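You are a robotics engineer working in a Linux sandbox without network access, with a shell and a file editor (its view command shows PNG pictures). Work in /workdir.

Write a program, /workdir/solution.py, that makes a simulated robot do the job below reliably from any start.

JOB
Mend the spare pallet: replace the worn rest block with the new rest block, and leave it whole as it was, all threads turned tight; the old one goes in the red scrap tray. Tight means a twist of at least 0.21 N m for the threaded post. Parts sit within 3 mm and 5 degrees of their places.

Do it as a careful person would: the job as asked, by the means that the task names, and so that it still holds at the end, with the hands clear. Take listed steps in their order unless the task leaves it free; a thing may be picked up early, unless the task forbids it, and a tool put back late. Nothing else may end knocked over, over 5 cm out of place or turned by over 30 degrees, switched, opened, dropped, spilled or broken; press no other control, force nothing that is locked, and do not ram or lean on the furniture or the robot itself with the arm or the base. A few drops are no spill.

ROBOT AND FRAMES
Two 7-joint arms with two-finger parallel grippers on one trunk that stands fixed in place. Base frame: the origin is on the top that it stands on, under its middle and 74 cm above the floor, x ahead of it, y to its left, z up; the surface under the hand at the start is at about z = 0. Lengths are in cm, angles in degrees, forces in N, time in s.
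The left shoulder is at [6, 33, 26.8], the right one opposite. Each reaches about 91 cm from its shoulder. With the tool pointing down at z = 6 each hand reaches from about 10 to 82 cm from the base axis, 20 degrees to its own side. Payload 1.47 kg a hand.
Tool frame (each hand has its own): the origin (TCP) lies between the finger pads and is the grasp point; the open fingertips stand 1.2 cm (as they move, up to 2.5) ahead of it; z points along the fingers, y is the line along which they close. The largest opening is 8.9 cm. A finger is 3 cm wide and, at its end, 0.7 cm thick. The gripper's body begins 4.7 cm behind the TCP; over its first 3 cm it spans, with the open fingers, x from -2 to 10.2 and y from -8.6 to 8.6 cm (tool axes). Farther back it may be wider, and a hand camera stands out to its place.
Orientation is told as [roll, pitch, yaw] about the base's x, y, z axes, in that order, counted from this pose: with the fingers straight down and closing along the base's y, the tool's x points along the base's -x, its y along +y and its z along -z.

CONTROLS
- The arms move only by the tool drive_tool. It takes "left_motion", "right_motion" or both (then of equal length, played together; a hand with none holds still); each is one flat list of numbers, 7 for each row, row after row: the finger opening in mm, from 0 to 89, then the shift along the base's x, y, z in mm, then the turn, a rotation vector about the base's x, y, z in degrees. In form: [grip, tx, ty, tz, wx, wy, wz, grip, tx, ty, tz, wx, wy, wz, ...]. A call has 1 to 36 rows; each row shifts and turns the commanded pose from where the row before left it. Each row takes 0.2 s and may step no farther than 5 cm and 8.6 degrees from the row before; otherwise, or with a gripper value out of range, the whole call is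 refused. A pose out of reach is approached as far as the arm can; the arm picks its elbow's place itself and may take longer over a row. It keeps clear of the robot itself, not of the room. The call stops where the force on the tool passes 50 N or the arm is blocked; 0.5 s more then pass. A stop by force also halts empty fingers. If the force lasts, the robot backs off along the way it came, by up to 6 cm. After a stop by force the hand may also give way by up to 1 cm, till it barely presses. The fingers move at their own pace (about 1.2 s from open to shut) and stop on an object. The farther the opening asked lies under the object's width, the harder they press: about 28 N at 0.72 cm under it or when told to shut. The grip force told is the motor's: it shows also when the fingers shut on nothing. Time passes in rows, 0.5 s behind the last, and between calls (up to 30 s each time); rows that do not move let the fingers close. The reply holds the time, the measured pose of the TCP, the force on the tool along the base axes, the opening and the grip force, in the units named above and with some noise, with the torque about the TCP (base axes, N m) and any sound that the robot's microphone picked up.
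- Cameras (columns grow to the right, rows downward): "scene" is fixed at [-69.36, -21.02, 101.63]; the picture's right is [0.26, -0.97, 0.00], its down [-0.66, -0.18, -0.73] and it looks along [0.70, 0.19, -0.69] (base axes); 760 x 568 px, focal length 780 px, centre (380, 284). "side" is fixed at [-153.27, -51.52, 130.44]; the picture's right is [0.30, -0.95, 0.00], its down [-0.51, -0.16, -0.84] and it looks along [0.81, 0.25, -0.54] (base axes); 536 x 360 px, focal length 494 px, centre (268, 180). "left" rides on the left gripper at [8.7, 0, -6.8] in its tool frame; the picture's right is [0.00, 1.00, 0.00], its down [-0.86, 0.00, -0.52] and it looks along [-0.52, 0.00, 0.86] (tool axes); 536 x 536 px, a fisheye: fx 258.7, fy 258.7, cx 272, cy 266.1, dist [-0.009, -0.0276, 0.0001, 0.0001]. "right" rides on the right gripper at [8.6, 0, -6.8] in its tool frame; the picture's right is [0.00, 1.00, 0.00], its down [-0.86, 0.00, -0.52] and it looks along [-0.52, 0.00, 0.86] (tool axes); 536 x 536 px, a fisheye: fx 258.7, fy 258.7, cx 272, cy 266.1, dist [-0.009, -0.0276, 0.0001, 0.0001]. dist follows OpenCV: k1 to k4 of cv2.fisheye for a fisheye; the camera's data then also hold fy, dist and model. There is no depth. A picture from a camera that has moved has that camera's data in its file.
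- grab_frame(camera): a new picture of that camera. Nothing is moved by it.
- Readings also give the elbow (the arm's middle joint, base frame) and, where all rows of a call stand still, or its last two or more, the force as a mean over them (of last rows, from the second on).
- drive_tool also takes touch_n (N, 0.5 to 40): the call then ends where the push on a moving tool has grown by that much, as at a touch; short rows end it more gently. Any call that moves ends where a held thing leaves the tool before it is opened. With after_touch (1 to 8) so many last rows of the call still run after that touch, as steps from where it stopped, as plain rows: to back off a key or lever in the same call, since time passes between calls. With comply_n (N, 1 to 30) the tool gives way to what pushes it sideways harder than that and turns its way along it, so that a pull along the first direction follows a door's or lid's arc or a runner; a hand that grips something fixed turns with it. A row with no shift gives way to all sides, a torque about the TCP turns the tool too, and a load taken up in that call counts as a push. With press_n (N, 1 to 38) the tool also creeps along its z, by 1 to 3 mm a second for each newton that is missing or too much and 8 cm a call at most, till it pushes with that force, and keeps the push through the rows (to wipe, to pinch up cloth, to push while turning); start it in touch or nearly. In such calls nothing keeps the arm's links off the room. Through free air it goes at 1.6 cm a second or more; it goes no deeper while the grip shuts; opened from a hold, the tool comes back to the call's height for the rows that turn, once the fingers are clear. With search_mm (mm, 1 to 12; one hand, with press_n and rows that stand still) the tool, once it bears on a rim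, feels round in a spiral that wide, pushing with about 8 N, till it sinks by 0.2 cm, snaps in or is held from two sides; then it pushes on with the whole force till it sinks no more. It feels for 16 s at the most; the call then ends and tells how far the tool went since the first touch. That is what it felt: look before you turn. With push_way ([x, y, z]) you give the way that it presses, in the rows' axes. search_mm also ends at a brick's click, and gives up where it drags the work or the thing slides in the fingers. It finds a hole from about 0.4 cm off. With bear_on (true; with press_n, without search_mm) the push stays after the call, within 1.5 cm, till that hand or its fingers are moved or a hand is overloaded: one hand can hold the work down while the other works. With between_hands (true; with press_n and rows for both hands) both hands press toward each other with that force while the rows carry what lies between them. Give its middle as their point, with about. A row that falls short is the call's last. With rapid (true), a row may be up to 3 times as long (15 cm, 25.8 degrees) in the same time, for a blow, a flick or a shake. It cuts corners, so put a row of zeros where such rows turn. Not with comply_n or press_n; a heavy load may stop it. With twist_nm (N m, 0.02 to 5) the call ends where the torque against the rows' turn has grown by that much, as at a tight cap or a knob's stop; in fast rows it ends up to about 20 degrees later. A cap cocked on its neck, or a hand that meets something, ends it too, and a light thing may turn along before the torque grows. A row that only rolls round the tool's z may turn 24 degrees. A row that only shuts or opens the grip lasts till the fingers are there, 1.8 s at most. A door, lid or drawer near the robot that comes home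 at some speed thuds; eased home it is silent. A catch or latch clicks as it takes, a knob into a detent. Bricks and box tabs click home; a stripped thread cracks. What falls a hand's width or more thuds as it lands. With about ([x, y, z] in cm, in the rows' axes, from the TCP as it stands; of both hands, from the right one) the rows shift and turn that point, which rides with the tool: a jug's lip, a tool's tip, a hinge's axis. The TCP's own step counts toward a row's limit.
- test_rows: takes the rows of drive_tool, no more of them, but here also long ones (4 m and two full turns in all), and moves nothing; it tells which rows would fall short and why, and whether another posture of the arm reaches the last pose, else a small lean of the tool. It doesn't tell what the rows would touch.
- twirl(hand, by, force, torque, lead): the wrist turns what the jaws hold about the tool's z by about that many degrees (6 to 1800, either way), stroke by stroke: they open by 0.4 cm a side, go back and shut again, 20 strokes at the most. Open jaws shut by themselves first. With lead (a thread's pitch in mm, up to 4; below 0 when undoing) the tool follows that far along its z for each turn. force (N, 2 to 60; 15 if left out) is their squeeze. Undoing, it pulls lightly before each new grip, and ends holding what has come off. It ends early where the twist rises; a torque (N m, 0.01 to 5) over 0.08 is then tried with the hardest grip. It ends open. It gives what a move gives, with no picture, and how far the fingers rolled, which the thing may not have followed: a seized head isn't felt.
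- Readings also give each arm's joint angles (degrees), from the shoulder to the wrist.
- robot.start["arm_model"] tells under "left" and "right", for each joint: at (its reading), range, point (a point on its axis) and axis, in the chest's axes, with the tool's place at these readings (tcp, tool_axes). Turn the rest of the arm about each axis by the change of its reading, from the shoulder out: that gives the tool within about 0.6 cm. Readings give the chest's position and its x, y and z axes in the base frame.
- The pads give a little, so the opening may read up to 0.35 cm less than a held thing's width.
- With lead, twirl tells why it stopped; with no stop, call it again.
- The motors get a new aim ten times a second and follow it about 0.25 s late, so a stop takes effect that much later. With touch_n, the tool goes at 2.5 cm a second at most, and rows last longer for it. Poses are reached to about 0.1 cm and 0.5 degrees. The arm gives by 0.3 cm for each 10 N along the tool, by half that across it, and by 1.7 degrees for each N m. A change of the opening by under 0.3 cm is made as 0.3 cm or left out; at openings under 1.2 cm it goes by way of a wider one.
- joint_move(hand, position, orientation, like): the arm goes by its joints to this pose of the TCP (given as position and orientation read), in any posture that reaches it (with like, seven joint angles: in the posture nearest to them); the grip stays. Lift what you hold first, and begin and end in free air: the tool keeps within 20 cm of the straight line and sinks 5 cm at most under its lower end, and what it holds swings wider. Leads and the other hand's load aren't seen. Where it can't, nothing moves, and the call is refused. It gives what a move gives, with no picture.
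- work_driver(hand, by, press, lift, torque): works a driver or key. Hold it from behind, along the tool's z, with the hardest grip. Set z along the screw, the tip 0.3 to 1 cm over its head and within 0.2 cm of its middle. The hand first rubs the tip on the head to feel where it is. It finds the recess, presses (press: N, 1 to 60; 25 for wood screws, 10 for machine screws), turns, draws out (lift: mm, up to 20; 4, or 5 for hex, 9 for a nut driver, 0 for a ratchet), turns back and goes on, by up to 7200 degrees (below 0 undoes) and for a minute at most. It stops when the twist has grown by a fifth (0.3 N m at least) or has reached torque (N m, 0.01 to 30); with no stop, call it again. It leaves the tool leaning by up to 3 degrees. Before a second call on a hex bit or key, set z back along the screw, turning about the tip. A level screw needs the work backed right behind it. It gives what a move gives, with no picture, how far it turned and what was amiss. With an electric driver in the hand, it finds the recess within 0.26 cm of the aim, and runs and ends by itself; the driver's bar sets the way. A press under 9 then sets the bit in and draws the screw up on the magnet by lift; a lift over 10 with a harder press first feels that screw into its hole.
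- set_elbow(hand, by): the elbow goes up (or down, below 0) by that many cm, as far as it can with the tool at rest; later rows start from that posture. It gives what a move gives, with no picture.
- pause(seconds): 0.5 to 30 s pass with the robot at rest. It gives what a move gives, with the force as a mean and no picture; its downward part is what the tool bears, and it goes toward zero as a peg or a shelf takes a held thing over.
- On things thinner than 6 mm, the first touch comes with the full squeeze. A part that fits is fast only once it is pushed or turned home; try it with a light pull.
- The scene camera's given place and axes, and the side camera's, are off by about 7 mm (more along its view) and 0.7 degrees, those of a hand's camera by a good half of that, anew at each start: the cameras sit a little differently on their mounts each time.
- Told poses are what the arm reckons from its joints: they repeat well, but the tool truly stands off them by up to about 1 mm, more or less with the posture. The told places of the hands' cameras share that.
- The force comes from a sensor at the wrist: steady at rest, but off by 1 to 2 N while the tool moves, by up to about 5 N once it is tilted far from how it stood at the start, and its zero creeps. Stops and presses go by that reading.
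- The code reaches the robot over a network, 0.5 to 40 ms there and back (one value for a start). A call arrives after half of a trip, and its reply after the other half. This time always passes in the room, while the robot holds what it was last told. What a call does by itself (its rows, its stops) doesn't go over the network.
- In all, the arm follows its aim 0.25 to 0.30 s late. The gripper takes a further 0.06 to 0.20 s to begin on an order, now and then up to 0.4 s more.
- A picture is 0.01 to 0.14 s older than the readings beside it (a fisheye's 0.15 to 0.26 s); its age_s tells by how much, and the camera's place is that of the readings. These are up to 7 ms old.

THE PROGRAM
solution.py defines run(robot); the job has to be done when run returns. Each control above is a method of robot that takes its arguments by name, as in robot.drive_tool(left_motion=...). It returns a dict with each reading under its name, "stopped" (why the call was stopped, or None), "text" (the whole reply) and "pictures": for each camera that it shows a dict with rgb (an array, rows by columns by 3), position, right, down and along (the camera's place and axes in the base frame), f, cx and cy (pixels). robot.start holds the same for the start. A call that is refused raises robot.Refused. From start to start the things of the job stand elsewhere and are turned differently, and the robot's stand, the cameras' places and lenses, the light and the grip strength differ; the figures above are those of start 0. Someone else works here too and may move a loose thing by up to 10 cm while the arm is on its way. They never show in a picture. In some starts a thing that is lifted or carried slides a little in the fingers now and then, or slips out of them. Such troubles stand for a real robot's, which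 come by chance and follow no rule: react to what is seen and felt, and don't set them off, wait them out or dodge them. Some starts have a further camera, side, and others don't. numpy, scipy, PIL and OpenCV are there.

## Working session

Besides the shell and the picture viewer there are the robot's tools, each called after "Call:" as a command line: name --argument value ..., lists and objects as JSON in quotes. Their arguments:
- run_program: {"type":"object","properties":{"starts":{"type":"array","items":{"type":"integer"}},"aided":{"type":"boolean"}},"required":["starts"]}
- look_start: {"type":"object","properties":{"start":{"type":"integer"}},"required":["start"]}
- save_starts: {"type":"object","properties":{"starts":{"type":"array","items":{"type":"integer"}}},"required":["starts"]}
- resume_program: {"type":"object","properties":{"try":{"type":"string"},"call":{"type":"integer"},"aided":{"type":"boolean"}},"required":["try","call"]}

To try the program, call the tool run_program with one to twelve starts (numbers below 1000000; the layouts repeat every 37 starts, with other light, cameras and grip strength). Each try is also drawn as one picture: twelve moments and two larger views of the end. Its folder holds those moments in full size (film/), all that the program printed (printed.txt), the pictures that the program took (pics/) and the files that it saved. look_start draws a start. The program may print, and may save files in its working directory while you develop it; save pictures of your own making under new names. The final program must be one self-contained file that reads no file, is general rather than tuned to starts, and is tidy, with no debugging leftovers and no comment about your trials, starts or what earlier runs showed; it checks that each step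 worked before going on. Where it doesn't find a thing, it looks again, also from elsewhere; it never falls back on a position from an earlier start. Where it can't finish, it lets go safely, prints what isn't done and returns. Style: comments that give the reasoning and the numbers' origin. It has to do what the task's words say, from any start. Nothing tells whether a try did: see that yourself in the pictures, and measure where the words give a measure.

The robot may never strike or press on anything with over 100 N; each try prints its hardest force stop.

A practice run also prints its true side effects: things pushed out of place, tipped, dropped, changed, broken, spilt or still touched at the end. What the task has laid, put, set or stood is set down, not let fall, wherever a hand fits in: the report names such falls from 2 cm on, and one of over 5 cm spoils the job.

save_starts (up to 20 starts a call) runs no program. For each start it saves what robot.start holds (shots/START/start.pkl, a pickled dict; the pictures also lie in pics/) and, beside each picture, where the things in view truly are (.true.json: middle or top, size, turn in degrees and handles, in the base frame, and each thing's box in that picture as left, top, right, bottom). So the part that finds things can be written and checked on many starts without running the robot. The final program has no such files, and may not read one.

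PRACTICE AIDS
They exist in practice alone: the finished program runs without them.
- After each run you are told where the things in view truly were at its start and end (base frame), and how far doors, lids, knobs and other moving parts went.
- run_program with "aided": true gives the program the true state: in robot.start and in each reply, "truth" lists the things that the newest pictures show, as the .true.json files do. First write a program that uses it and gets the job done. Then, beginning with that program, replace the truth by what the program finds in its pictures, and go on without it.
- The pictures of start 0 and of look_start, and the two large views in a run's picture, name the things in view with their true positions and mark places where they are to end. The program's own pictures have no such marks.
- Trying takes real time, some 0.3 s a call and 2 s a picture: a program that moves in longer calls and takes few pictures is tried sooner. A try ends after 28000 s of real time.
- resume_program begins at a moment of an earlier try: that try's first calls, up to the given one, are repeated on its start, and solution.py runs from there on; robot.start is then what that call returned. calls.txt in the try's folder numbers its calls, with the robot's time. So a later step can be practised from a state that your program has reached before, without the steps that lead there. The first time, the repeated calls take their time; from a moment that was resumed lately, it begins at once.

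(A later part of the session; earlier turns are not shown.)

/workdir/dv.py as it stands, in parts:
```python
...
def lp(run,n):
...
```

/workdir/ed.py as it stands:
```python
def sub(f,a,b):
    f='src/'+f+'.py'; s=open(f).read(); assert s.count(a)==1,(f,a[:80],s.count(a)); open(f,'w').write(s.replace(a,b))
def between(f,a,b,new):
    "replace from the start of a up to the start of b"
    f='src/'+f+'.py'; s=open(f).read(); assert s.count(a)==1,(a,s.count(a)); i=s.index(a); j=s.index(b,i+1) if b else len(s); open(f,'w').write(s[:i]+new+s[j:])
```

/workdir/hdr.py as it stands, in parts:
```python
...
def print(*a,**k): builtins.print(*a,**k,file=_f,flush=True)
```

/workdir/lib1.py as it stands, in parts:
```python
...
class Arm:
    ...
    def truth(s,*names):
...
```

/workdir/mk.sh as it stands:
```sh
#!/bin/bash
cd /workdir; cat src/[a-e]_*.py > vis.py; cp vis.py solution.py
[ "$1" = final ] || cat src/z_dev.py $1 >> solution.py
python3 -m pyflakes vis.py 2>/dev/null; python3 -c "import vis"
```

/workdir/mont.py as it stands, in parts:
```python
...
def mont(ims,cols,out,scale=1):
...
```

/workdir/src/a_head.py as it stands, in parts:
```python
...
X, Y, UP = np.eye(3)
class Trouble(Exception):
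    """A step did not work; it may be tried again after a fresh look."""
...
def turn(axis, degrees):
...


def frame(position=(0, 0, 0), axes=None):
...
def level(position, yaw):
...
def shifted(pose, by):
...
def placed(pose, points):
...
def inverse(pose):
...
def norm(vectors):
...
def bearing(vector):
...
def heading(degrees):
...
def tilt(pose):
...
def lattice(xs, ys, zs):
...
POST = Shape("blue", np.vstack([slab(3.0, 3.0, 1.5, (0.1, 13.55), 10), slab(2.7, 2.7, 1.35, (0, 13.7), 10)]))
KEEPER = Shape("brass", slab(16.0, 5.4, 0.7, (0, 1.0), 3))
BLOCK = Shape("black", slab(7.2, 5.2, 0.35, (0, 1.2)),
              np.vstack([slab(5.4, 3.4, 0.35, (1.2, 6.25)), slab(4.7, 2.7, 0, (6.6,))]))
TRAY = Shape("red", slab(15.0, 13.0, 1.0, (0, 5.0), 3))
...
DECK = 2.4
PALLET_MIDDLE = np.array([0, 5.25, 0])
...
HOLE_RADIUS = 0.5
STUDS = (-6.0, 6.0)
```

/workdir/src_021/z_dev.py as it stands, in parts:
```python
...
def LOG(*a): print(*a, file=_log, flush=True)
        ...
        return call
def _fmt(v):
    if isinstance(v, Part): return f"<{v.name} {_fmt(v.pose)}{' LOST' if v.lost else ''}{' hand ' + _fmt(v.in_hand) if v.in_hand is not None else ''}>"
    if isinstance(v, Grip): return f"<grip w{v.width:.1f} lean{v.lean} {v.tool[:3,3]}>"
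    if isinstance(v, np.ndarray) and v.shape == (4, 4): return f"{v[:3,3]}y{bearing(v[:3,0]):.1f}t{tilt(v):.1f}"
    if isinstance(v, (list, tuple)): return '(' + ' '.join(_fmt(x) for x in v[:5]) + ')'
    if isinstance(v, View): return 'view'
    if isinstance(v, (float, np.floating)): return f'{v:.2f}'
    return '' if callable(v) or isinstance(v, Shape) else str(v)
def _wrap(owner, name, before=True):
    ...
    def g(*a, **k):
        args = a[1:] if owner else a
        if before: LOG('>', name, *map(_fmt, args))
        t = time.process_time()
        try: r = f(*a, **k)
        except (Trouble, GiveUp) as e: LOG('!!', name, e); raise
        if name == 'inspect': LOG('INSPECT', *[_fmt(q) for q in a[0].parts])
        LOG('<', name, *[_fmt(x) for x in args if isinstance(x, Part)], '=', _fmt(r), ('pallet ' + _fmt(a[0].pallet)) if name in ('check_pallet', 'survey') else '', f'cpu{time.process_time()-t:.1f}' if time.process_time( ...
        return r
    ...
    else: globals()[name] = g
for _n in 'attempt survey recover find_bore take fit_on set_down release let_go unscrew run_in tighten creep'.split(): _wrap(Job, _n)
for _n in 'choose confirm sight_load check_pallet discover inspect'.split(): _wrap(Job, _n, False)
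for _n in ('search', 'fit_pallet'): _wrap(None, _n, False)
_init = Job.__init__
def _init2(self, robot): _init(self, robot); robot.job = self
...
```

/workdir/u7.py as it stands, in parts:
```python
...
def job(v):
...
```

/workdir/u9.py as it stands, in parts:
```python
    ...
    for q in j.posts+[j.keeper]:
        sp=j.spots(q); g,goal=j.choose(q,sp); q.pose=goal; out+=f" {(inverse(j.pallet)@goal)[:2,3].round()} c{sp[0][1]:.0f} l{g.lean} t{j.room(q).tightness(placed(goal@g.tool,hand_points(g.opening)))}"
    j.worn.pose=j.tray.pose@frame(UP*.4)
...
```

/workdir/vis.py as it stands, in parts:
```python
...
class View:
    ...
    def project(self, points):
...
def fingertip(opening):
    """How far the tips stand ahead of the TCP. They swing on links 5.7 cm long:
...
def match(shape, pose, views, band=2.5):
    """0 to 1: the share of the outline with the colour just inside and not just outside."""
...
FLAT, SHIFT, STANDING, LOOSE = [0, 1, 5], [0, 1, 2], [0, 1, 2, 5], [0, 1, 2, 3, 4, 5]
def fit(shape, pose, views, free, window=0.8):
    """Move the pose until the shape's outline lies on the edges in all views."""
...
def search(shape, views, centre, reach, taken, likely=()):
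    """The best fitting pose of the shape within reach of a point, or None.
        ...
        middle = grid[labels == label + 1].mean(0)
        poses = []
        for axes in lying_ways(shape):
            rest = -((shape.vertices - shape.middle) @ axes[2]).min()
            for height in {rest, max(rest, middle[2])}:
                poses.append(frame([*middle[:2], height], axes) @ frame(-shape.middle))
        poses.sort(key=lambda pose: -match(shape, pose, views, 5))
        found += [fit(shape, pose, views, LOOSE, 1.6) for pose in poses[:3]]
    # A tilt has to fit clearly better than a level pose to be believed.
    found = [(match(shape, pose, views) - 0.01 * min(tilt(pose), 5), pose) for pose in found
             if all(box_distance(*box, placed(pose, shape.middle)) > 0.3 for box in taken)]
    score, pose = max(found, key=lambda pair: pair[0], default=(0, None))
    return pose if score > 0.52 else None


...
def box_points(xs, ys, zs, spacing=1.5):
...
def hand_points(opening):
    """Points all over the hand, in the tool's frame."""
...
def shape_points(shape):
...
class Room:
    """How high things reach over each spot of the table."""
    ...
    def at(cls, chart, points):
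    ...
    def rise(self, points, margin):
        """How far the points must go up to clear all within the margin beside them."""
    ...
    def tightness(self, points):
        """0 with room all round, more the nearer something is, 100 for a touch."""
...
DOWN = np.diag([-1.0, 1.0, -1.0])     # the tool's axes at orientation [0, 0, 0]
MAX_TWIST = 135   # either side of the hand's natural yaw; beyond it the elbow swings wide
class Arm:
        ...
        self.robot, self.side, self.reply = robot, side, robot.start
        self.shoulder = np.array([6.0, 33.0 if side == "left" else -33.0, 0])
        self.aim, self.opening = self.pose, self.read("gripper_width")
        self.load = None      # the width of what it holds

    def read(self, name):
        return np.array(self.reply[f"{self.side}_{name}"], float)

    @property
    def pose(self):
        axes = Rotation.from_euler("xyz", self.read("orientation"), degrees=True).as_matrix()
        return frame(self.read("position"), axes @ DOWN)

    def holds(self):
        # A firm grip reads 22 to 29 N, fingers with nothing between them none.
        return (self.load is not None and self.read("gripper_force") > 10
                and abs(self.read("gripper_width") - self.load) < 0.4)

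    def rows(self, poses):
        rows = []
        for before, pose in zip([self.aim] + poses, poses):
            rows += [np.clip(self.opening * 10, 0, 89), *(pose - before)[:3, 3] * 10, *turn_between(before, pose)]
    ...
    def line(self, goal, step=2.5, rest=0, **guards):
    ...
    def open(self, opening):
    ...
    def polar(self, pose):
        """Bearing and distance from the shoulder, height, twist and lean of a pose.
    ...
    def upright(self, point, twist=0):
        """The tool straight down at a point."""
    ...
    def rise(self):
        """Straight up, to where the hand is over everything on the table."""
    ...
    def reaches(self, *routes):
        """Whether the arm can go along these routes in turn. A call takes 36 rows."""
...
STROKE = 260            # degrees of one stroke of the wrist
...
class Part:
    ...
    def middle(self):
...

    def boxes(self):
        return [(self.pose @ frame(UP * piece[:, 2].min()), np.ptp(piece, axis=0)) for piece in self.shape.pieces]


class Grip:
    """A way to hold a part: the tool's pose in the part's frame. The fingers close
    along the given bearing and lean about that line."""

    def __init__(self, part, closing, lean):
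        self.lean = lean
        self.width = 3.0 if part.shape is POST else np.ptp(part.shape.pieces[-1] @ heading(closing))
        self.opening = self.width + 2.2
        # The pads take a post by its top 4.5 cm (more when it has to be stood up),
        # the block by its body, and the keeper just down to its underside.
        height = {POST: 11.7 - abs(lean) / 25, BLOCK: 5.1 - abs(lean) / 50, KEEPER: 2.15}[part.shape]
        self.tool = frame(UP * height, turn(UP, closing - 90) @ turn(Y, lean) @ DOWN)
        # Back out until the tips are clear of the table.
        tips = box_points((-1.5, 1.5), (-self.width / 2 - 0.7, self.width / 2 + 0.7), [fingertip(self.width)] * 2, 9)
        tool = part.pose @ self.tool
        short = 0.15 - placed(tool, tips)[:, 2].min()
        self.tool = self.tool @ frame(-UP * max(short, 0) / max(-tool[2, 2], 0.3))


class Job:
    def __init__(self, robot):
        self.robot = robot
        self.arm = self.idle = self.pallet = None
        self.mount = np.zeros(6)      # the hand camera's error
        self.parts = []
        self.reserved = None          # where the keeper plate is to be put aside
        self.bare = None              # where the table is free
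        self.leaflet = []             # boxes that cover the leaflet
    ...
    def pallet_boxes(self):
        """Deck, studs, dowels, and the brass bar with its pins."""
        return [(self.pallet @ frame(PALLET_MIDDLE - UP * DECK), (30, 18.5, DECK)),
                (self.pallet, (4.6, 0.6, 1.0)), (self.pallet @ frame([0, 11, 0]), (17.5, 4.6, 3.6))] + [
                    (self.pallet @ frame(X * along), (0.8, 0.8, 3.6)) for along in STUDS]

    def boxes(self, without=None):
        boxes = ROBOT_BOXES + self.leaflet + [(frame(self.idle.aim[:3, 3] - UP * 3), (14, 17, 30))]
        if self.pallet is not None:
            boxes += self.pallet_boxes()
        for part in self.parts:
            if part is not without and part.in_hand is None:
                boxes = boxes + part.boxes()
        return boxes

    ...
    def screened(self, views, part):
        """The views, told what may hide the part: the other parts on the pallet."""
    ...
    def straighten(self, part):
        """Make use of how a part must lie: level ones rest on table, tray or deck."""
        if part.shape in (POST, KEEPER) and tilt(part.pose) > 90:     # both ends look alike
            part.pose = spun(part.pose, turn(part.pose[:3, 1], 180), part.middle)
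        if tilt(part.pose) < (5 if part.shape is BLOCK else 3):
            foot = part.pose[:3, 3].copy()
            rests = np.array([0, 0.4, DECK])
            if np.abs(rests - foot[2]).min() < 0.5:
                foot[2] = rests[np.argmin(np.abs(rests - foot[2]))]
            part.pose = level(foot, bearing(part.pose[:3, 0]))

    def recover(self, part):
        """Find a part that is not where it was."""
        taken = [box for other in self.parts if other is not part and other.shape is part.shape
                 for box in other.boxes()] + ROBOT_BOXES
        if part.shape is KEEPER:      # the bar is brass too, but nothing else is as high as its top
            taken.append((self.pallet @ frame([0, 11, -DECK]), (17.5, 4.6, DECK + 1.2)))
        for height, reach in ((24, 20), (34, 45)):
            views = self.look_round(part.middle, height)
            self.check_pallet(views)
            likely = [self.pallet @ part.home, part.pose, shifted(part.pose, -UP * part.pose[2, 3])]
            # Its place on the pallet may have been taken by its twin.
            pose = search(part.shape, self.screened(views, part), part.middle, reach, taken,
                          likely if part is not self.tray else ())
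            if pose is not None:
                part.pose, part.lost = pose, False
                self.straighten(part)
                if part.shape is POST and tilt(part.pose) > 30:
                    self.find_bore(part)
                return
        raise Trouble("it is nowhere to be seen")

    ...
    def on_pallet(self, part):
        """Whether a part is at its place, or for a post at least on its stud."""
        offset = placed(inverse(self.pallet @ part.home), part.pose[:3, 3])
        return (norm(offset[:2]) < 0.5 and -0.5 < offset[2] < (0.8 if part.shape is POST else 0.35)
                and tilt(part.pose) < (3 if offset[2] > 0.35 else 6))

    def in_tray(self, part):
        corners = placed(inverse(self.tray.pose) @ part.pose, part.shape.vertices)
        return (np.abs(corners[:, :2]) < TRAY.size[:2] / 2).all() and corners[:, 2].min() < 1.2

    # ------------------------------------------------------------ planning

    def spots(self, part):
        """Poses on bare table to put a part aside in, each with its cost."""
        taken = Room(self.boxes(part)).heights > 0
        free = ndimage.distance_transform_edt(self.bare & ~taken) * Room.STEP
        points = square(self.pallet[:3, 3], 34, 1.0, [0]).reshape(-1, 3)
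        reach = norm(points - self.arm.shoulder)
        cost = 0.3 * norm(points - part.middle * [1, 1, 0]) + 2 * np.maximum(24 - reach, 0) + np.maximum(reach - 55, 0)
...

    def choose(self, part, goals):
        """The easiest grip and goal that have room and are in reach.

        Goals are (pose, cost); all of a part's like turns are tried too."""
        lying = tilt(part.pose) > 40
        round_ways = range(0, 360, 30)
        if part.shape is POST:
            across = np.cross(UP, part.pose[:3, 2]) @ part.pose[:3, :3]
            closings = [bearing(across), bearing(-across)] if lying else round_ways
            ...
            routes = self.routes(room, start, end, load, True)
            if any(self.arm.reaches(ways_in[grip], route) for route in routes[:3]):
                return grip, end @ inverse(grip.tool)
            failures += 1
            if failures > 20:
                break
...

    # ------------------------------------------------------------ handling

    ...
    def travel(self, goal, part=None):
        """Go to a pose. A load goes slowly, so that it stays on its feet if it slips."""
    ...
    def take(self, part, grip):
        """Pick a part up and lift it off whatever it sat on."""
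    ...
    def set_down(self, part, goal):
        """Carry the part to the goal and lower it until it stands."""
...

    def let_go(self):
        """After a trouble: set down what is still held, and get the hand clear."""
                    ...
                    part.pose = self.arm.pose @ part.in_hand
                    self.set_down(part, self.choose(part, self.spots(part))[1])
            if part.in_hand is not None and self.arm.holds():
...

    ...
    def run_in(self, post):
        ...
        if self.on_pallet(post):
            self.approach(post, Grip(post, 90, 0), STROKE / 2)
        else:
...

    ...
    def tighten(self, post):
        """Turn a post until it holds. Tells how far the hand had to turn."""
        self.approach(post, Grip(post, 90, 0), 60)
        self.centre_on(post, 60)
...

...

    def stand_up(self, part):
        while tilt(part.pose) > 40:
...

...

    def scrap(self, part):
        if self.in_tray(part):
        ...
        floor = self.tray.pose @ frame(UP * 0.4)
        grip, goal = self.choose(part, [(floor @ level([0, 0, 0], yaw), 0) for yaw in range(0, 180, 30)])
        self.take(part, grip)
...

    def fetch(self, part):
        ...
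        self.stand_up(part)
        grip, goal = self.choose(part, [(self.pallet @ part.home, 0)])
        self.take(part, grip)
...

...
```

View /workdir/v/a.png

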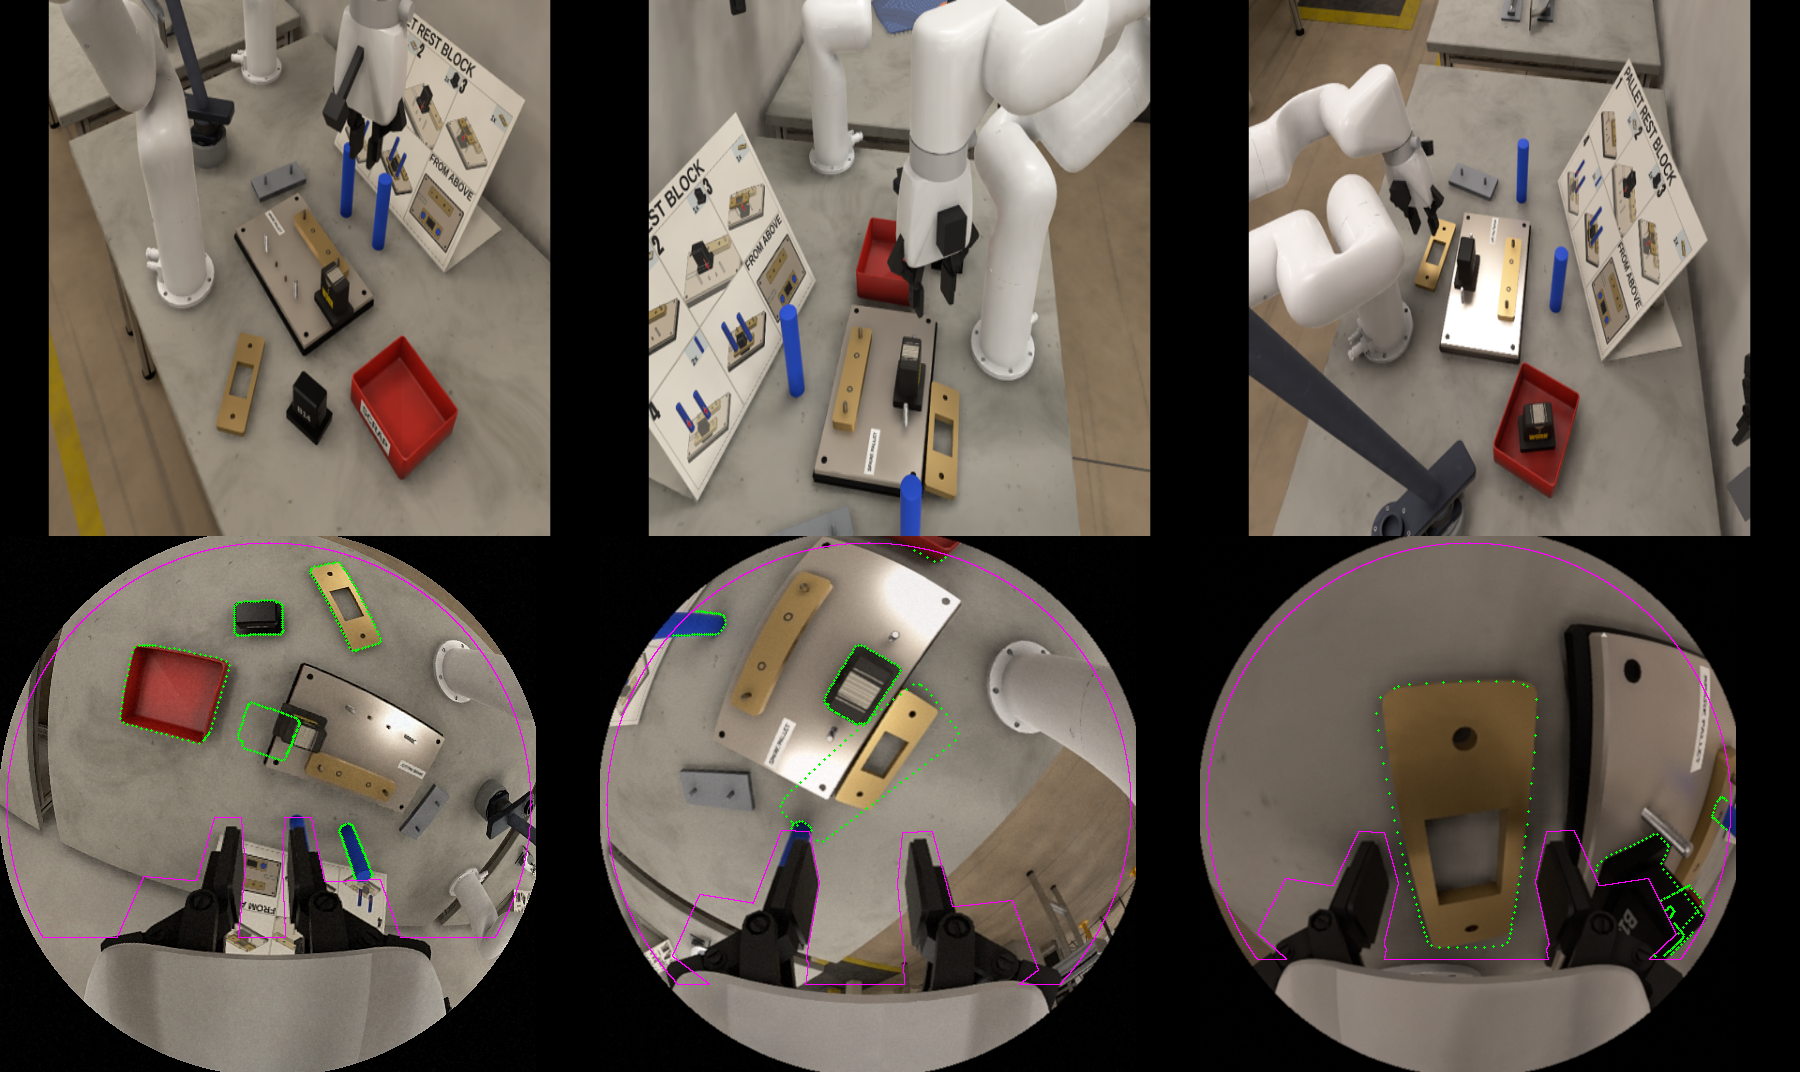

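```bash
cd /workdir && echo 19; grep -A32 'attempt put the worn' runs/022_start19/log.txt | grep -v 'test_rows\|picture\|fit_pallet\|^> let\|^< let' | sed -e 's/ q \[[^]]*\]//; s/, / /g; s/  */ /g' | cut -c1-210 | head -22; for s in 17 15; do echo == $s; grep -B3 -A9 'DROP screw' runs/022_start$s/log.txt | grep -v 'test_rows\|picture\|fit_pallet\|^> let\|^< let' | sed -e 's/ q \[[^]]*\]//; s/, / /g; s/  */ /g' | cut -c1-250; done; echo; grep -A12 'DROP screw' runs/022_start16/log.txt | cut -c1-200;  grep 'DROP' runs/022_start1[89]/log.txt
```

```text
19
> attempt put the worn block in the tray <worn block [ 26.99 -29.59 2.4 ]y-45.2t0.0>
< choose <worn block [ 26.99 -29.59 2.4 ]y-45.2t0.0> = (<grip w3.4 lean0 [0. 0. 5.1]> [ 54.38 -48.5 0.4 ]y-45.0t0.0) 
> take <worn block [ 26.99 -29.59 2.4 ]y-45.2t0.0> <grip w3.4 lean0 [0. 0. 5.1]>
 #148 t246.5 n1 [23.66 -49.68 11.28] [-0.4 -0.4 90.1] F [-0.02 0.3 0.32] T -0.01 w 5.56 0.0 
 #150 t249.1 n10 [26.96 -29.55 16.45] [0.1 0.1 135.0] F [0.16 0.36 0.54] T 0.0 w 5.56 0.1 
< check_pallet = None pallet [ 26.99 -29.59 2.4 ]y-45.2t0.0 
 #152 t249.9 n1 [26.97 -29.59 14.48] [0.2 0.0 135.0] F [0.3 0.3 0.3] T 0.0 w 5.56 0.1 
 #153 t253.8 n17 touch_n=5 [26.94 -29.59 7.47] [0.2 0.0 135.0] F [0.31 0.28 0.17] T 0.0 w 5.56 0.0 
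< confirm <worn block [ 26.95 -29.68 2.4 ]y-45.3t0.0> = 0.09 
 #155 t255.7 n3 [26.94 -29.58 7.48] [0.1 0.0 135.0] F [0.38 0.3 0.31] T 0.01 w 3.4 27.9 
 #156 t257.0 n4 touch_n=12 [26.96 -29.56 9.04] [0.2 0.1 135.1] F [0.4 -0.1 -1.8] T -0.01 w 3.4 27.3 
< take <worn block [ 26.95 -29.68 2.4 ]y-45.3t0.0 hand [0.08 0.05 5.08]y0.3t179.9> = None 
 #157 t258.1 n3 [26.98 -29.58 11.61] [0.2 0.1 135.1] F [0.6 0.4 -1.8] T 0.0 w 3.4 27.5 
 #159 t260.9 n24 [43.34 -36.74 12.0] [0.2 -0.1 135.0] F [0.1 0.4 0.1] T 0.0 w 2.37 0.1 STOP row 12 (right hand): the held thing left the tool; the commanded pose is now th
 #160 t261.6 n1 [43.34 -36.69 12.03] [0.1 0.0 135.0] F [0.38 0.13 0.14] T -0.01 w 2.37 0.1 
 #161 t264.6 n12 touch_n=15 [43.34 -36.74 18.04] [0.1 0.1 135.0] F [0.2 0.5 0.4] T -0.01 w 2.37 0.1 
> recover <worn block [ 43.34 -36.84 6.92]y-45.3t0.1 LOST>
 #163 t267.6 n12 [43.34 -36.82 23.98] [0.0 0.2 64.1] F [0.16 0.29 0.67] T 0.0 w 2.37 0.0 
 #166 t271.4 n16 [43.31 -36.85 23.99] [0.2 -0.1 174.1] F [0.2 0.26 0.43] T 0.0 w 2.37 0.1 
== 17
> fit_on <post [29.84 4.83 0. ]y120.2t0.0 hand [-0.14 -0.14 11.54]y-150.3t179.7> [22.66 25.5 4.6 ]y-104.1t0.0
 #271 t424.8 n26 [22.7 25.63 18.84] [0.2 -0.3 -74.7] F [-0.1 0.12 -0.74] T 0.0 w 2.97 24.8 
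DROP screw post 2 1 [22.65 25.41 7.3 ]y-104.4t0.2
 #272 t426.1 n3 [22.7 25.63 18.84] [0.2 -0.3 -74.7] F [-0.31 0.05 0.42] T -0.01 w 3.45 0.1 
 #273 t427.6 n3 [22.7 25.63 18.84] [0.2 -0.3 -74.7] F [-0.31 0.05 0.68] T -0.01 w 1.95 0.0 heard: thud
!! fit_on it slipped out of the fingers
!! run_in it slipped out of the fingers
 #274 t428.3 n1 [22.7 25.63 18.84] [0.2 -0.3 -74.7] F [-0.3 0.04 0.69] T -0.01 w 1.95 0.0 
 #275 t431.2 n12 touch_n=15 [22.73 25.66 24.84] [0.2 -0.3 -74.6] F [-0.2 0.0 0.6] T -0.01 w 1.95 0.1 
> recover <post [22.65 25.41 7.3 ]y-104.4t0.2 LOST>
== 15
> fit_on <post [42.68 9.55 0. ]y150.0t0.0 hand [ 0.07 0.04 11.54]y179.6t179.8> [22.74 18.38 4.6 ]y-90.7t0.0
 #270 t444.3 n26 [22.7 18.39 18.92] [-0.4 0.1 -91.6] F [0.19 -0.75 -1.53] T 0.0 w 2.93 24.8 
DROP screw post 2 1 [22.66 18.48 7.38]y-91.2t0.2
 #271 t445.9 n3 [22.69 18.39 18.92] [0.1 0.0 -91.6] F [-0.05 -0.6 -0.37] T 0.0 w 3.43 0.0 
 #272 t447.5 n3 [22.69 18.39 18.91] [0.1 0.0 -91.6] F [-0.06 -0.6 -0.08] T 0.0 w 1.97 0.0 heard: thud thud
!! fit_on it slipped out of the fingers
!! run_in it slipped out of the fingers
 #273 t448.3 n1 [22.69 18.39 18.91] [0.1 0.0 -91.6] F [-0.07 -0.6 -0.07] T 0.0 w 1.97 0.1 
 #274 t451.3 n12 touch_n=15 [22.69 18.39 24.94] [0.1 0.0 -91.6] F [-0.2 -0.6 -0.1] T -0.02 w 1.97 0.0 
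> recover <post [22.75 18.46 7.37]y-91.2t0.3 LOST>

DROP screw post 1 1 [ 22.6  -25.23   7.24]y-24.6t0.6
  #221 t364.1 n3 [22.62, -25.55, 18.64] [1.2, 0.2, -22.6] F [-0.14, 0.25, -0.04] T 0.0 w 3.44 0.1 q [73, -84, -37, 166, -37, 94, -93] 
  #222 t365.8 n3 [22.7, -25.35, 18.7] [1.1, 0.2, -22.6] F [2.46, 6.14, 0.26] T -0.02 w 2.91 26.1 q [74, -83, -37, 166, -37, 93, -92] 
  #223 test_rows every row is in reach
  #224 t367.5 n6 [22.8, -25.56, 19.53] [0.9, 0.3, -22.9] F [-2.12, -1.6, 18.83] T 0.0 w 2.91 25.2 q [73, -82, -36, 164, -36, 94, -93] 
  #225 picture
< sight_load <post [ 18.02 -11.7    0.  ]y-120.0t0.0 hand [-0.11 -0.13 14.24]y-178.0t179.4> = view  
< fit_pallet = [ 26.65 -29.9    2.4 ]y-44.2t0.0  
< check_pallet = None pallet [ 26.65 -29.9    2.4 ]y-44.2t0.0 
  #226 t368.5 n2 [22.06, -25.74, 21.25] [1.1, 0.2, -21.8] F [0.1, 0.1, -1.1] T -0.01 w 2.91 25.0 q [75, -83, -33, 163, -33, 97, -93] 
  #227 t369.6 n3 [22.08, -25.71, 20.45] [1.1, 0.2, -21.8] F [0.0, 0.5, -1.3] T 0.0 w 2.91 25.0 q [74, -84, -34, 164, -34, 96, -93] 
  #228 t371.1 n5 [22.32, -25.76, 20.74] [0.4, 0.4, -23.3] F [-0.2, -0.1, -1.0] T 0.0 w 2.91 25.2 q [74, -82, -34, 163, -33, 96, -92] 
  #229 t372.7 n5 [22.28, -25.63, 20.74] [0.4, 0.2, -23.9] F [-0.1, -0.2, -0.9] T 0.0 w 2.91 25.6 q [74, -82, -34, 163, -33, 96, -91] 
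runs/022_start18/log.txt:DROP take post 1 0.6 [47.32 22.83  4.6 ]y-159.6t0.2
runs/022_start18/log.txt:DROP put the worn 1 [13.29 -9.03  6.9 ]y142.9t0.2
runs/022_start19/log.txt:DROP take post 2 -1 [ 45.95 -16.75   1.74]y-149.8t0.3
```

```bash
cd /workdir && cat > u11.py <<'E'
import re,glob,sys
for run in sorted(glob.glob('runs/0[12]*'),key=lambda r:(int(r.split('start')[1]),r)):
    try: L=open(run+'/log.txt').read().split('\n')
    except: continue
    if int(run[5:8])<int(sys.argv[1]): continue
    out=[];z0=None
    for l in L:
        m=re.search(r'^< take <(\w+).*hand \[\s*(\S+)\s+(\S+)\s+(\S+?)\s*\]',l)
        if m: z0=float(m.group(4)); nm=m.group(1)
        m=re.search(r'^< sight_load <(\w+).*hand \[\s*(\S+)\s+(\S+)\s+(\S+?)\s*\]',l)
        if m and z0 is not None: out.append(f"{nm[0]}{float(m.group(4))-z0:+.2f}"); z0=None
        if 'left the tool' in l: out.append('OUT')
        if l.startswith('DROP'): out.append('drop')
        if '!! confirm' in l: out.append('moved?')
    print(run[5:],*out)
E
python3 u11.py 19
```

```text
020_start0 n-0.03 k+0.00 p+0.04 p+0.48
020_start1
021_start1 n-0.03 k+0.07 p-0.10 p+0.01
019_start2 n+0.34 k-0.04 p-0.03 p-0.07
021_start3 n+0.22 k+0.27 p+0.03 p-0.04
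020_start4 n+0.07 k-0.05 p+0.58 p-0.09
019_start5 n-0.05 k-0.03 p-0.07 p+0.01
020_start6
021_start6 n+0.04 k-0.02 p-0.12 p-0.04
020_start7
021_start7 moved? n+0.01
022_start7 drop k+0.16 drop p+2.41 p-0.03
020_start8
021_start8 n-0.11 k+0.02 p-0.03 p+0.03
021_start9 n-0.11 k+0.00 p-0.07 p-0.02
020_start10 n-0.02 k-0.01 p-0.08 p+0.62 moved? p-0.01
021_start11 n-0.07 k+0.25 p+0.53 p+0.44
020_start12
021_start12 n+0.02 k-0.02 p+0.01 p-0.03
021_start13 n+0.27 k-0.03 p-0.07 p+0.33
020_start14
021_start14 moved? moved? moved? moved? n-0.10 k-0.02 p-0.03 p-0.05
020_start15 OUT
021_start15
022_start15 n-0.11 drop p-0.02 drop
022_start16 drop k-0.06 drop p+2.84 p-0.10
022_start17 n-0.03 drop p-0.07 drop
022_start18 drop drop
022_start19 drop OUT
022_start21 drop
022_start22 drop n-0.14 drop
020_start23
021_start23 OUT n+0.95 k+0.04 p+0.08 p+0.03
020_start34 n-0.08 k-0.04 p+0.00 p+0.00
```

```bash
cd /workdir && cat > u12.py <<'E'
from u5 import *
def wire(im,v,T,s,k,col=(0,255,0)):
    P=placed(T,lattice((-s[0]/2,s[0]/2),(-s[1]/2,s[1]/2),(0,s[2]))).reshape(-1,3)
    for i in range(8):
        for j in range(i):
            if bin(i^j).count('1')==1:
                q=(v.project(np.linspace(P[i],P[j],20))+.5)*k-.5; cv2.polylines(im,[q.astype(np.int32)],False,col,1)
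ims=[]
for run,n in (('021_start14',126),('021_start14',129),('021_start14',137)):
    v=lp(run,n);k=3;im=cv2.resize(v.rgb,None,fx=k,fy=k,interpolation=cv2.INTER_CUBIC)
    P=v.pallet
    wire(im,v,P@frame([0,11,0]),(17,4,1.2),k)
    for a in (-6.5,6.5): wire(im,v,P@frame([a,11,1.2]),(.8,.8,1.6),k,(255,0,0))
    c=np.clip((v.project(placed(P,[0,11,1.]))*k).astype(int),350,536*k-350); ims.append(im[c[1]-350:c[1]+350,c[0]-350:c[0]+350])
v=lp('022_start22',int(sorted(glob.glob('runs/022_start22/p[0-9]*.pkl'))[-1][-7:-4])); t=v.truth['keeper plate'];T=level(np.array(t['centre'])-UP*.5,t['yaw']);T=fit(KEEPER,T,[v],FLAT)
im=cv2.resize(v.rgb,None,fx=2,fy=2,interpolation=cv2.INTER_CUBIC);wire(im,v,T,(5.6,3.6,1),2);ims.append(im[230:930,180:880])
mont(ims,4,'v/a.png',.7)
E
python3 u12.py
```

```text
(no output)
```

View /workdir/v/a.png

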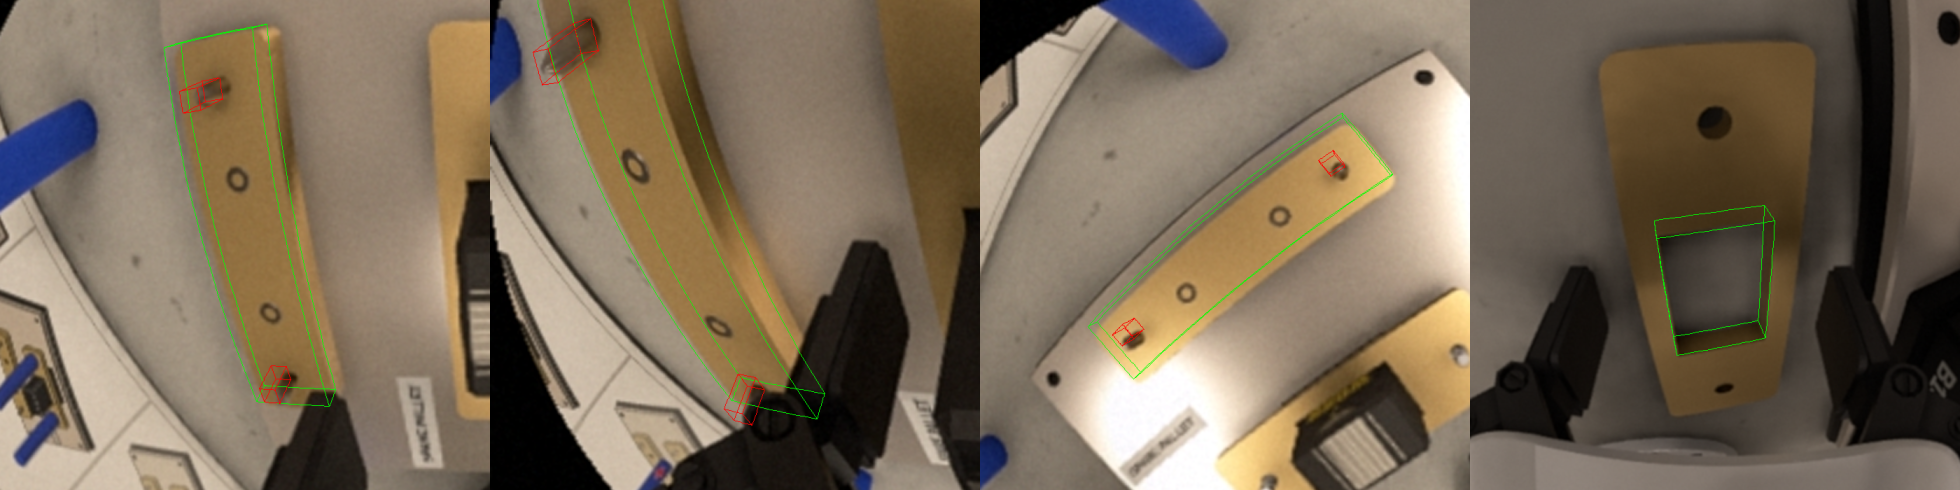

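```bash
cd /workdir && cat > e5.py <<'E'
from ed import *
# level candidates
sub('b_vis','''    # A tilt has to fit clearly better''','''    # An outline tells little of a small tilt, so each find is also tried level.
    for pose in [pose for pose in found if tilt(pose) < 25]:
        rest = RESTS[np.argmin(np.abs(RESTS - pose[2, 3]))]
        found.append(fit(shape, level([*pose[:2, 3], rest], bearing(pose[:3, 0])), views, FLAT))
    # A tilt has to fit clearly better''')
sub('a_head','STUDS = (-6.0, 6.0)\n','''STUDS = (-6.0, 6.0)
BAR = np.array([0, 10.5, 0])
RESTS = np.array([0, 0.4, DECK])      # what things stand on: table, tray's floor, deck
''')
sub('e_job','''            rests = np.array([0, 0.4, DECK])
            if np.abs(rests - foot[2]).min() < 0.5:
                foot[2] = rests[np.argmin(np.abs(rests - foot[2]))]
''','''            if np.abs(RESTS - foot[2]).min() < 0.5:
                foot[2] = RESTS[np.argmin(np.abs(RESTS - foot[2]))]
''')
between('e_job','''        return [(self.pallet @ frame(PALLET_MIDDLE - UP * DECK)''','''    def boxes(self, without''','''        boxes = [(PALLET_MIDDLE - UP * DECK, (30, 18.5, DECK)), (0 * X, (4.6, 0.6, 1.0)), (BAR, (17, 4, 1.4))]
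        for side in (-1, 1):
            boxes += [(X * 6 * side, (0.8, 0.8, 3.6)), (BAR + X * 6.5 * side, (0.8, 0.8, 3.2))]
        return [(self.pallet @ frame(place), size) for place, size in boxes]

''')
sub('e_job','''(self.pallet @ frame([0, 11, -DECK]), (17.5, 4.6, DECK + 1.2))''','''(self.pallet @ frame(BAR - UP * DECK), (17, 4, DECK + 1.2))''')
between('e_job','class Grip:','class Job:','''class Grip:
    """A way to hold a part: the tool's pose in the part's frame. The fingers close
    along the given bearing, lean about that line, and may be shifted along the part."""

    def __init__(self, shape, closing=90, lean=0, along=0):
        self.width = 3.0 if shape is POST else np.ptp(shape.pieces[-1] @ heading(closing))
        self.opening = self.width + 2.2
        # The pads take a post by its top 4.5 cm (more when it has to be stood up),
        # the block by its body, and the keeper just down to its underside. They
        # still hold when they go less deep by the slack.
        height, self.slack = {POST: (11.7 - abs(lean) / 25, 2.0), BLOCK: (5.1 - abs(lean) / 50, 2.3),
                              KEEPER: (2.15, 0.45)}[shape]
        self.tool = frame([along, 0, height], turn(UP, closing - 90) @ turn(Y, lean) @ DOWN)
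        self.cost = abs(along) + (3 if shape is BLOCK and self.width > 4 else 0)

    def keep_off(self, room, pose):
        """Back out until the tips clear what lies under them. Tells whether they do."""
        tips = box_points((-1.5, 1.5), (self.opening / 2, self.opening / 2 + 0.8), [fingertip(self.width)] * 2)
        tool = pose @ self.tool
        back = (room.rise(placed(tool, np.vstack([tips, tips * [1, -1, 1]])), 0) + 0.15) / max(-tool[2, 2], 0.3)
        self.tool = self.tool @ frame(-UP * max(back, 0))
        self.cost += 2 * max(back, 0)
        return back < self.slack


''')
sub('e_job','Grip(post, 90, 0), STROKE','Grip(POST), STROKE')
sub('e_job','Grip(post, 90, 0), 60','Grip(POST), 60')
between('e_job','''    def in_tray(''','''    # ------------------------------------------------------------ planning''','''    def in_tray(self, part):
        """Whether a part's middle is well inside the walls, and it is down on the floor."""
        pose = inverse(self.tray.pose) @ part.pose
        return ((np.abs(placed(pose, part.shape.middle)[:2]) < TRAY.size[:2] / 2 - 1.5).all()
                and placed(pose, part.shape.vertices)[:, 2].min() < 1.0)

''')
between('e_job','''    def choose(self''','''    # ------------------------------------------------------------ handling''','''    def grips(self, part, room):
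        """The ways to take hold of a part as it lies."""
        if part.in_hand is not None:
            return [part.grip]
        if part.shape is POST and self.on_pallet(part):
            return [Grip(POST)]
        across = bearing(np.cross(UP, part.pose[:3, 2]) @ part.pose[:3, :3])
        closings = {POST: (across, across + 180) if part.lying else range(0, 360, 30),
                    BLOCK: (90, 270, 0, 180), KEEPER: (90, 270)}[part.shape]
        leans = (45, -45, 60, -60, 75, -75, 90, -90) if part.lying else (0, 12, -12, 24, -24, 36, -36)
        shifts = (0, 4.5, -4.5) if part.shape is KEEPER else (0,)
        grips = [Grip(part.shape, *way) for way in itertools.product(closings, leans, shifts)]
        return [grip for grip in grips if grip.keep_off(room, part.pose)]

    def awkward(self, room, tool, opening):
        """A cost for a pose of the hand; from 100 on it will not do."""
        _, _, _, twist, *lean = self.arm.polar(tool)
        wrist = norm((tool[:3, 3] - 25 * tool[:3, 2] - self.arm.shoulder)[:2])
        return (room.tightness(placed(tool, hand_points(opening))) + 2 * (twist / 90) ** 2
                + 100 * (abs(twist) > MAX_TWIST + 25) + 0.2 * max(abs(twist) - MAX_TWIST, 0)
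                + 0.1 * norm(np.array(lean)) + 0.8 * max(19 - wrist, 0))

    def choose(self, part, goals):
        """The easiest grip and goal that have room and are in reach, or None.

        Goals are (pose, cost); all of a part's like turns are tried too."""
        room, options = self.room(part), []
        for grip in self.grips(part, room):
            start = part.pose @ grip.tool
            if part.shape is POST and self.on_pallet(part):
                start = self.arm.upright(start[:3, 3])
            cost = grip.cost + self.awkward(room, start, grip.opening)
            spins = range(0, 360, 30) if part.shape is POST or part.lying else (0, 180)
            for (goal, extra), spin in itertools.product(goals, spins if cost < 100 else ()):
                end = goal @ level([0, 0, 0], spin) @ grip.tool
                swing = abs(self.arm.polar(end)[3] - self.arm.polar(start)[3])
                # The keeper plate fits both ways round, but goes back as it was if it can.
                flipped = part is self.keeper and spin > 0 and goal[2, 3] > DECK
                ending = self.awkward(room, end, grip.opening)
                if ending < 100:
                    options.append((cost + extra + ending + swing / 60 + 8 * flipped, grip, start, end))
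        options.sort(key=lambda option: option[0])
        hand, ways_in, failures = hand_points(self.arm.opening), {}, 0
        for _, grip, start, end in options:
            if grip not in ways_in:
                routes = self.routes(self.room(), self.arm.aim, start @ frame(-UP * 9), hand, False)
                ways_in[grip] = next((route + [start] for route in routes[:3]
                                      if self.arm.reaches(route + [start])), None)
            if ways_in[grip] is None:
                continue
            load = np.vstack([hand, placed(inverse(grip.tool), shape_points(part.shape))])
            routes = self.routes(room, start, end, load, True)
            if any(self.arm.reaches(ways_in[grip], route) for route in routes[:3]):
                return grip, end @ inverse(grip.tool)
            failures += 1
            if failures > 20:
                break
        return None

    def plan(self, part, goals):
        """A grip and a goal. A part that leaves the fingers no room is dragged clear."""
        choice = self.choose(part, goals)
        if choice is None and part.in_hand is None and not self.on_pallet(part):
            self.drag(part)
        if choice is None:
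            raise Trouble("the hand could not get round it")
        return choice

''')
sub('e_job','''    def boxes(self):
        return [(self.pose @''','''    @property
    def lying(self):
        return tilt(self.pose) > 40

    def boxes(self):
        return [(self.pose @''')
sub('e_job','self.set_down(part, self.choose(part, self.spots(part))[1])','self.set_down(part, self.plan(part, self.spots(part))[1])')
sub('e_job','''    def let_go(self):''','''    def drag(self, part):
        """Draw a part 3.5 cm away from what it lies against. Fingertips 1.6 cm apart
        ride on a lying post without letting it roll, and fit in the keeper's window."""
        room, opening = self.room(part), 1.6
        points = placed(part.pose, shape_points(part.shape))

        def hindrance(way):       # how far things stand up into its path, or it would fall
            path = points + heading(way) * np.array([1, 2, 3.5])[:, None, None]
            drop = points[:, 2].min() - Room.at(room.heights, path[-1].mean(0))
            return (np.clip(Room.at(room.padded[1], path) - path[..., 2], 0, 1).mean()
                    + np.clip(Room.at(room.padded[2], path[-1]) - path[-1, :, 2], 0, 1).mean() + 0.1 * max(drop, 0))

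        pull = heading(min(range(0, 360, 15), key=hindrance)) * 3.5
        length = bearing(part.pose[:3, 2 if part.lying else 0])
        top = np.r_[part.middle[:2], points[:, 2].max() + fingertip(opening)]
        poses = [frame(top, turn(UP, length + yaw) @ turn(Y, lean) @ DOWN) for yaw in (0, 180) for lean in (0, 20, -20)]
        tool = min(poses, key=lambda pose: self.awkward(room, pose, opening))
        self.arm.open(opening)
        self.travel(shifted(tool, UP * 4))
        part.lost = True
        self.arm.line(shifted(tool, -UP * 3.5), step=0.5, touch_n=4)
        if part.shape is KEEPER:      # the tips are on whatever is under the window
            self.arm.line(shifted(self.arm.aim, UP * 0.25))
        self.arm.line(shifted(self.arm.aim, pull), step=0.4, rest=2, touch_n=10)
        self.arm.line(shifted(self.arm.aim, UP * 5), step=0.6)

    def let_go(self):''')
between('e_job','''    def stand_up(''','''    def scrap(''','''    def move_aside(self, part):
        grip, goal = self.plan(part, self.spots(part))
        self.take(part, grip)
        self.set_down(part, goal)

    def stand_up(self, part):
        """A part that is not level sits askew in the fingers, so it is set down first."""
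        if tilt(part.pose) > 1 and not self.on_pallet(part):
            self.move_aside(part)

    def put_aside(self, part):
        if tilt(part.pose) > 1 or part.pose[2, 3] > 0.3:      # else it stands on the table already
            self.move_aside(part)

''')
sub('e_job','grip, goal = self.choose(part, [(floor @','grip, goal = self.plan(part, [(floor @')
sub('e_job','grip, goal = self.choose(part, [(self.pallet @ part.home, 0)])','grip, goal = self.plan(part, [(self.pallet @ part.home, 0)])')
sub('z_dev','lean{v.lean} {v.tool[:3,3]}','{v.tool[:3,3]} lean{180-tilt(v.tool):.0f} c{v.cost:.1f}')
sub('z_dev',"'attempt survey recover","'attempt survey drag recover")
sub('z_dev',"""def _fmt(v):""","""def _truth(s): return ' '.join(f"{t['name'][:4]}{t['centre']}y{t['yaw']}t{t['tilt']}" for t in s.truth if 'centre' in t and any(k in t['name'] for k in ('block','threaded','keeper')))
def _fmt(v):""")
sub('z_dev',"""        if name == 'inspect':""","""        if name == 'recover': LOG('TRUTH', _fmt(args[0].middle), _truth(a[0].robot))
        if name == 'inspect':""")
sub('z_dev',"""        LOG('<', name""","""        LOG('<', name""")
sub('z_dev',"""_init = Job.__init__""","""_ti = Trouble.__init__
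def _ti2(self, *a): LOG('TROUBLE', *a); _ti(self, *a)
Trouble.__init__ = _ti2
_init = Job.__init__""")
E
python3 e5.py && ./mk.sh && sed -i 's/ l{g.lean}/ l{180-tilt(g.tool):.0f} z{g.tool[2,3]:.2f}/g' u9.py && time python3 u9.py | head -8 && cat > u13.py <<'E'
from u7 import *
import sys
for run,ns,k in (('022_start22',(206,209,212),2),('022_start21',(141,144,147),2)):
    vs=[lp(run,n) for n in ns]; j=job(vs[0]); q=j.parts[k]; j.screened(vs,q)
    T=search(KEEPER,vs,q.middle,20,[(j.pallet @ frame([0, 11, -DECK]), (17.5, 4.6, DECK + 1.2))],[j.pallet@q.home,q.pose])
    print(F(T),placed(T,KEEPER.middle),match(KEEPER,T,vs),vs[-1].truth['keeper plate'])
E
python3 u13.py
```

```text
9 [-25. -13.] c7 l0 z11.70 t0 [22.  5.] c6 l0 z11.70 t0 [-11. -16.] c6 l0 z2.15 t0 new l0 z5.10 w3.4 t8 tw-75
8 [-22.  13.] c7 l0 z11.70 t0 [19.  4.] c9 l0 z11.70 t0 [28. -8.] c9 l0 z2.15 t0 new l0 z5.10 w3.4 t0 tw-60
7 [-23.  17.] c7 l0 z11.70 t0 [ 2. 19.] c9 l0 z11.70 t0 [ 33. -12.] c11 l0 z2.15 t0 new l0 z5.10 w3.4 t8 tw2
6 [-30.  -9.] c8 l0 z11.70 t0 [18. 20.] c8 l0 z11.70 t0 [-17. -17.] c6 l0 z2.15 t0 new l12 z4.86 w3.4 t0 tw15
3 [-2. 22.] c7 l0 z11.70 t0 [ 8. 22.] c7 l0 z11.70 t0 [-11. -13.] c5 l0 z2.15 t0 new l0 z5.10 w3.4 t1 tw133
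23 [-23.  16.] c7 l0 z11.70 t0 [15. 22.] c7 l0 z11.70 t0 [-26. -16.] c8 l0 z2.15 t0 new l0 z5.10 w3.4 t8 tw12
15 [-23.  -1.] c5 l0 z11.70 t0 [-2. 21.] c8 l0 z11.70 t0 [-15. -13.] c6 l0 z2.15 t0 new l12 z4.86 w3.4 t3 tw128
14 [-22.  12.] c7 l0 z11.70 t0 [10. 23.] c7 l0 z11.70 t0 [ 21. -11.] c7 l0 z2.15 t0 new l0 z5.10 w3.4 t0 tw66
[23.02 41.47  0.4 ]y42.0t0.0 [23.02 41.47  0.9 ] 0.9444177 {'name': 'keeper plate', 'centre': [23.2, 41.3, 0.5], 'size': [16.0, 5.4, 1.0], 'yaw': -138.0, 'tilt': 180, 'foot_top_z': [0.0, 1.0]}
[26.53 38.33  0.52]y46.5t10.5 [26.47 38.4   1.01] 0.94642913 {'name': 'keeper plate', 'centre': [26.6, 38.4, 1.2], 'size': [16.0, 5.4, 1.0], 'yaw': -134.0, 'tilt': 15, 'foot_top_z': [0.0, 2.5]}
real	0m22.920s
user	0m22.751s
sys	0m0.332s
```

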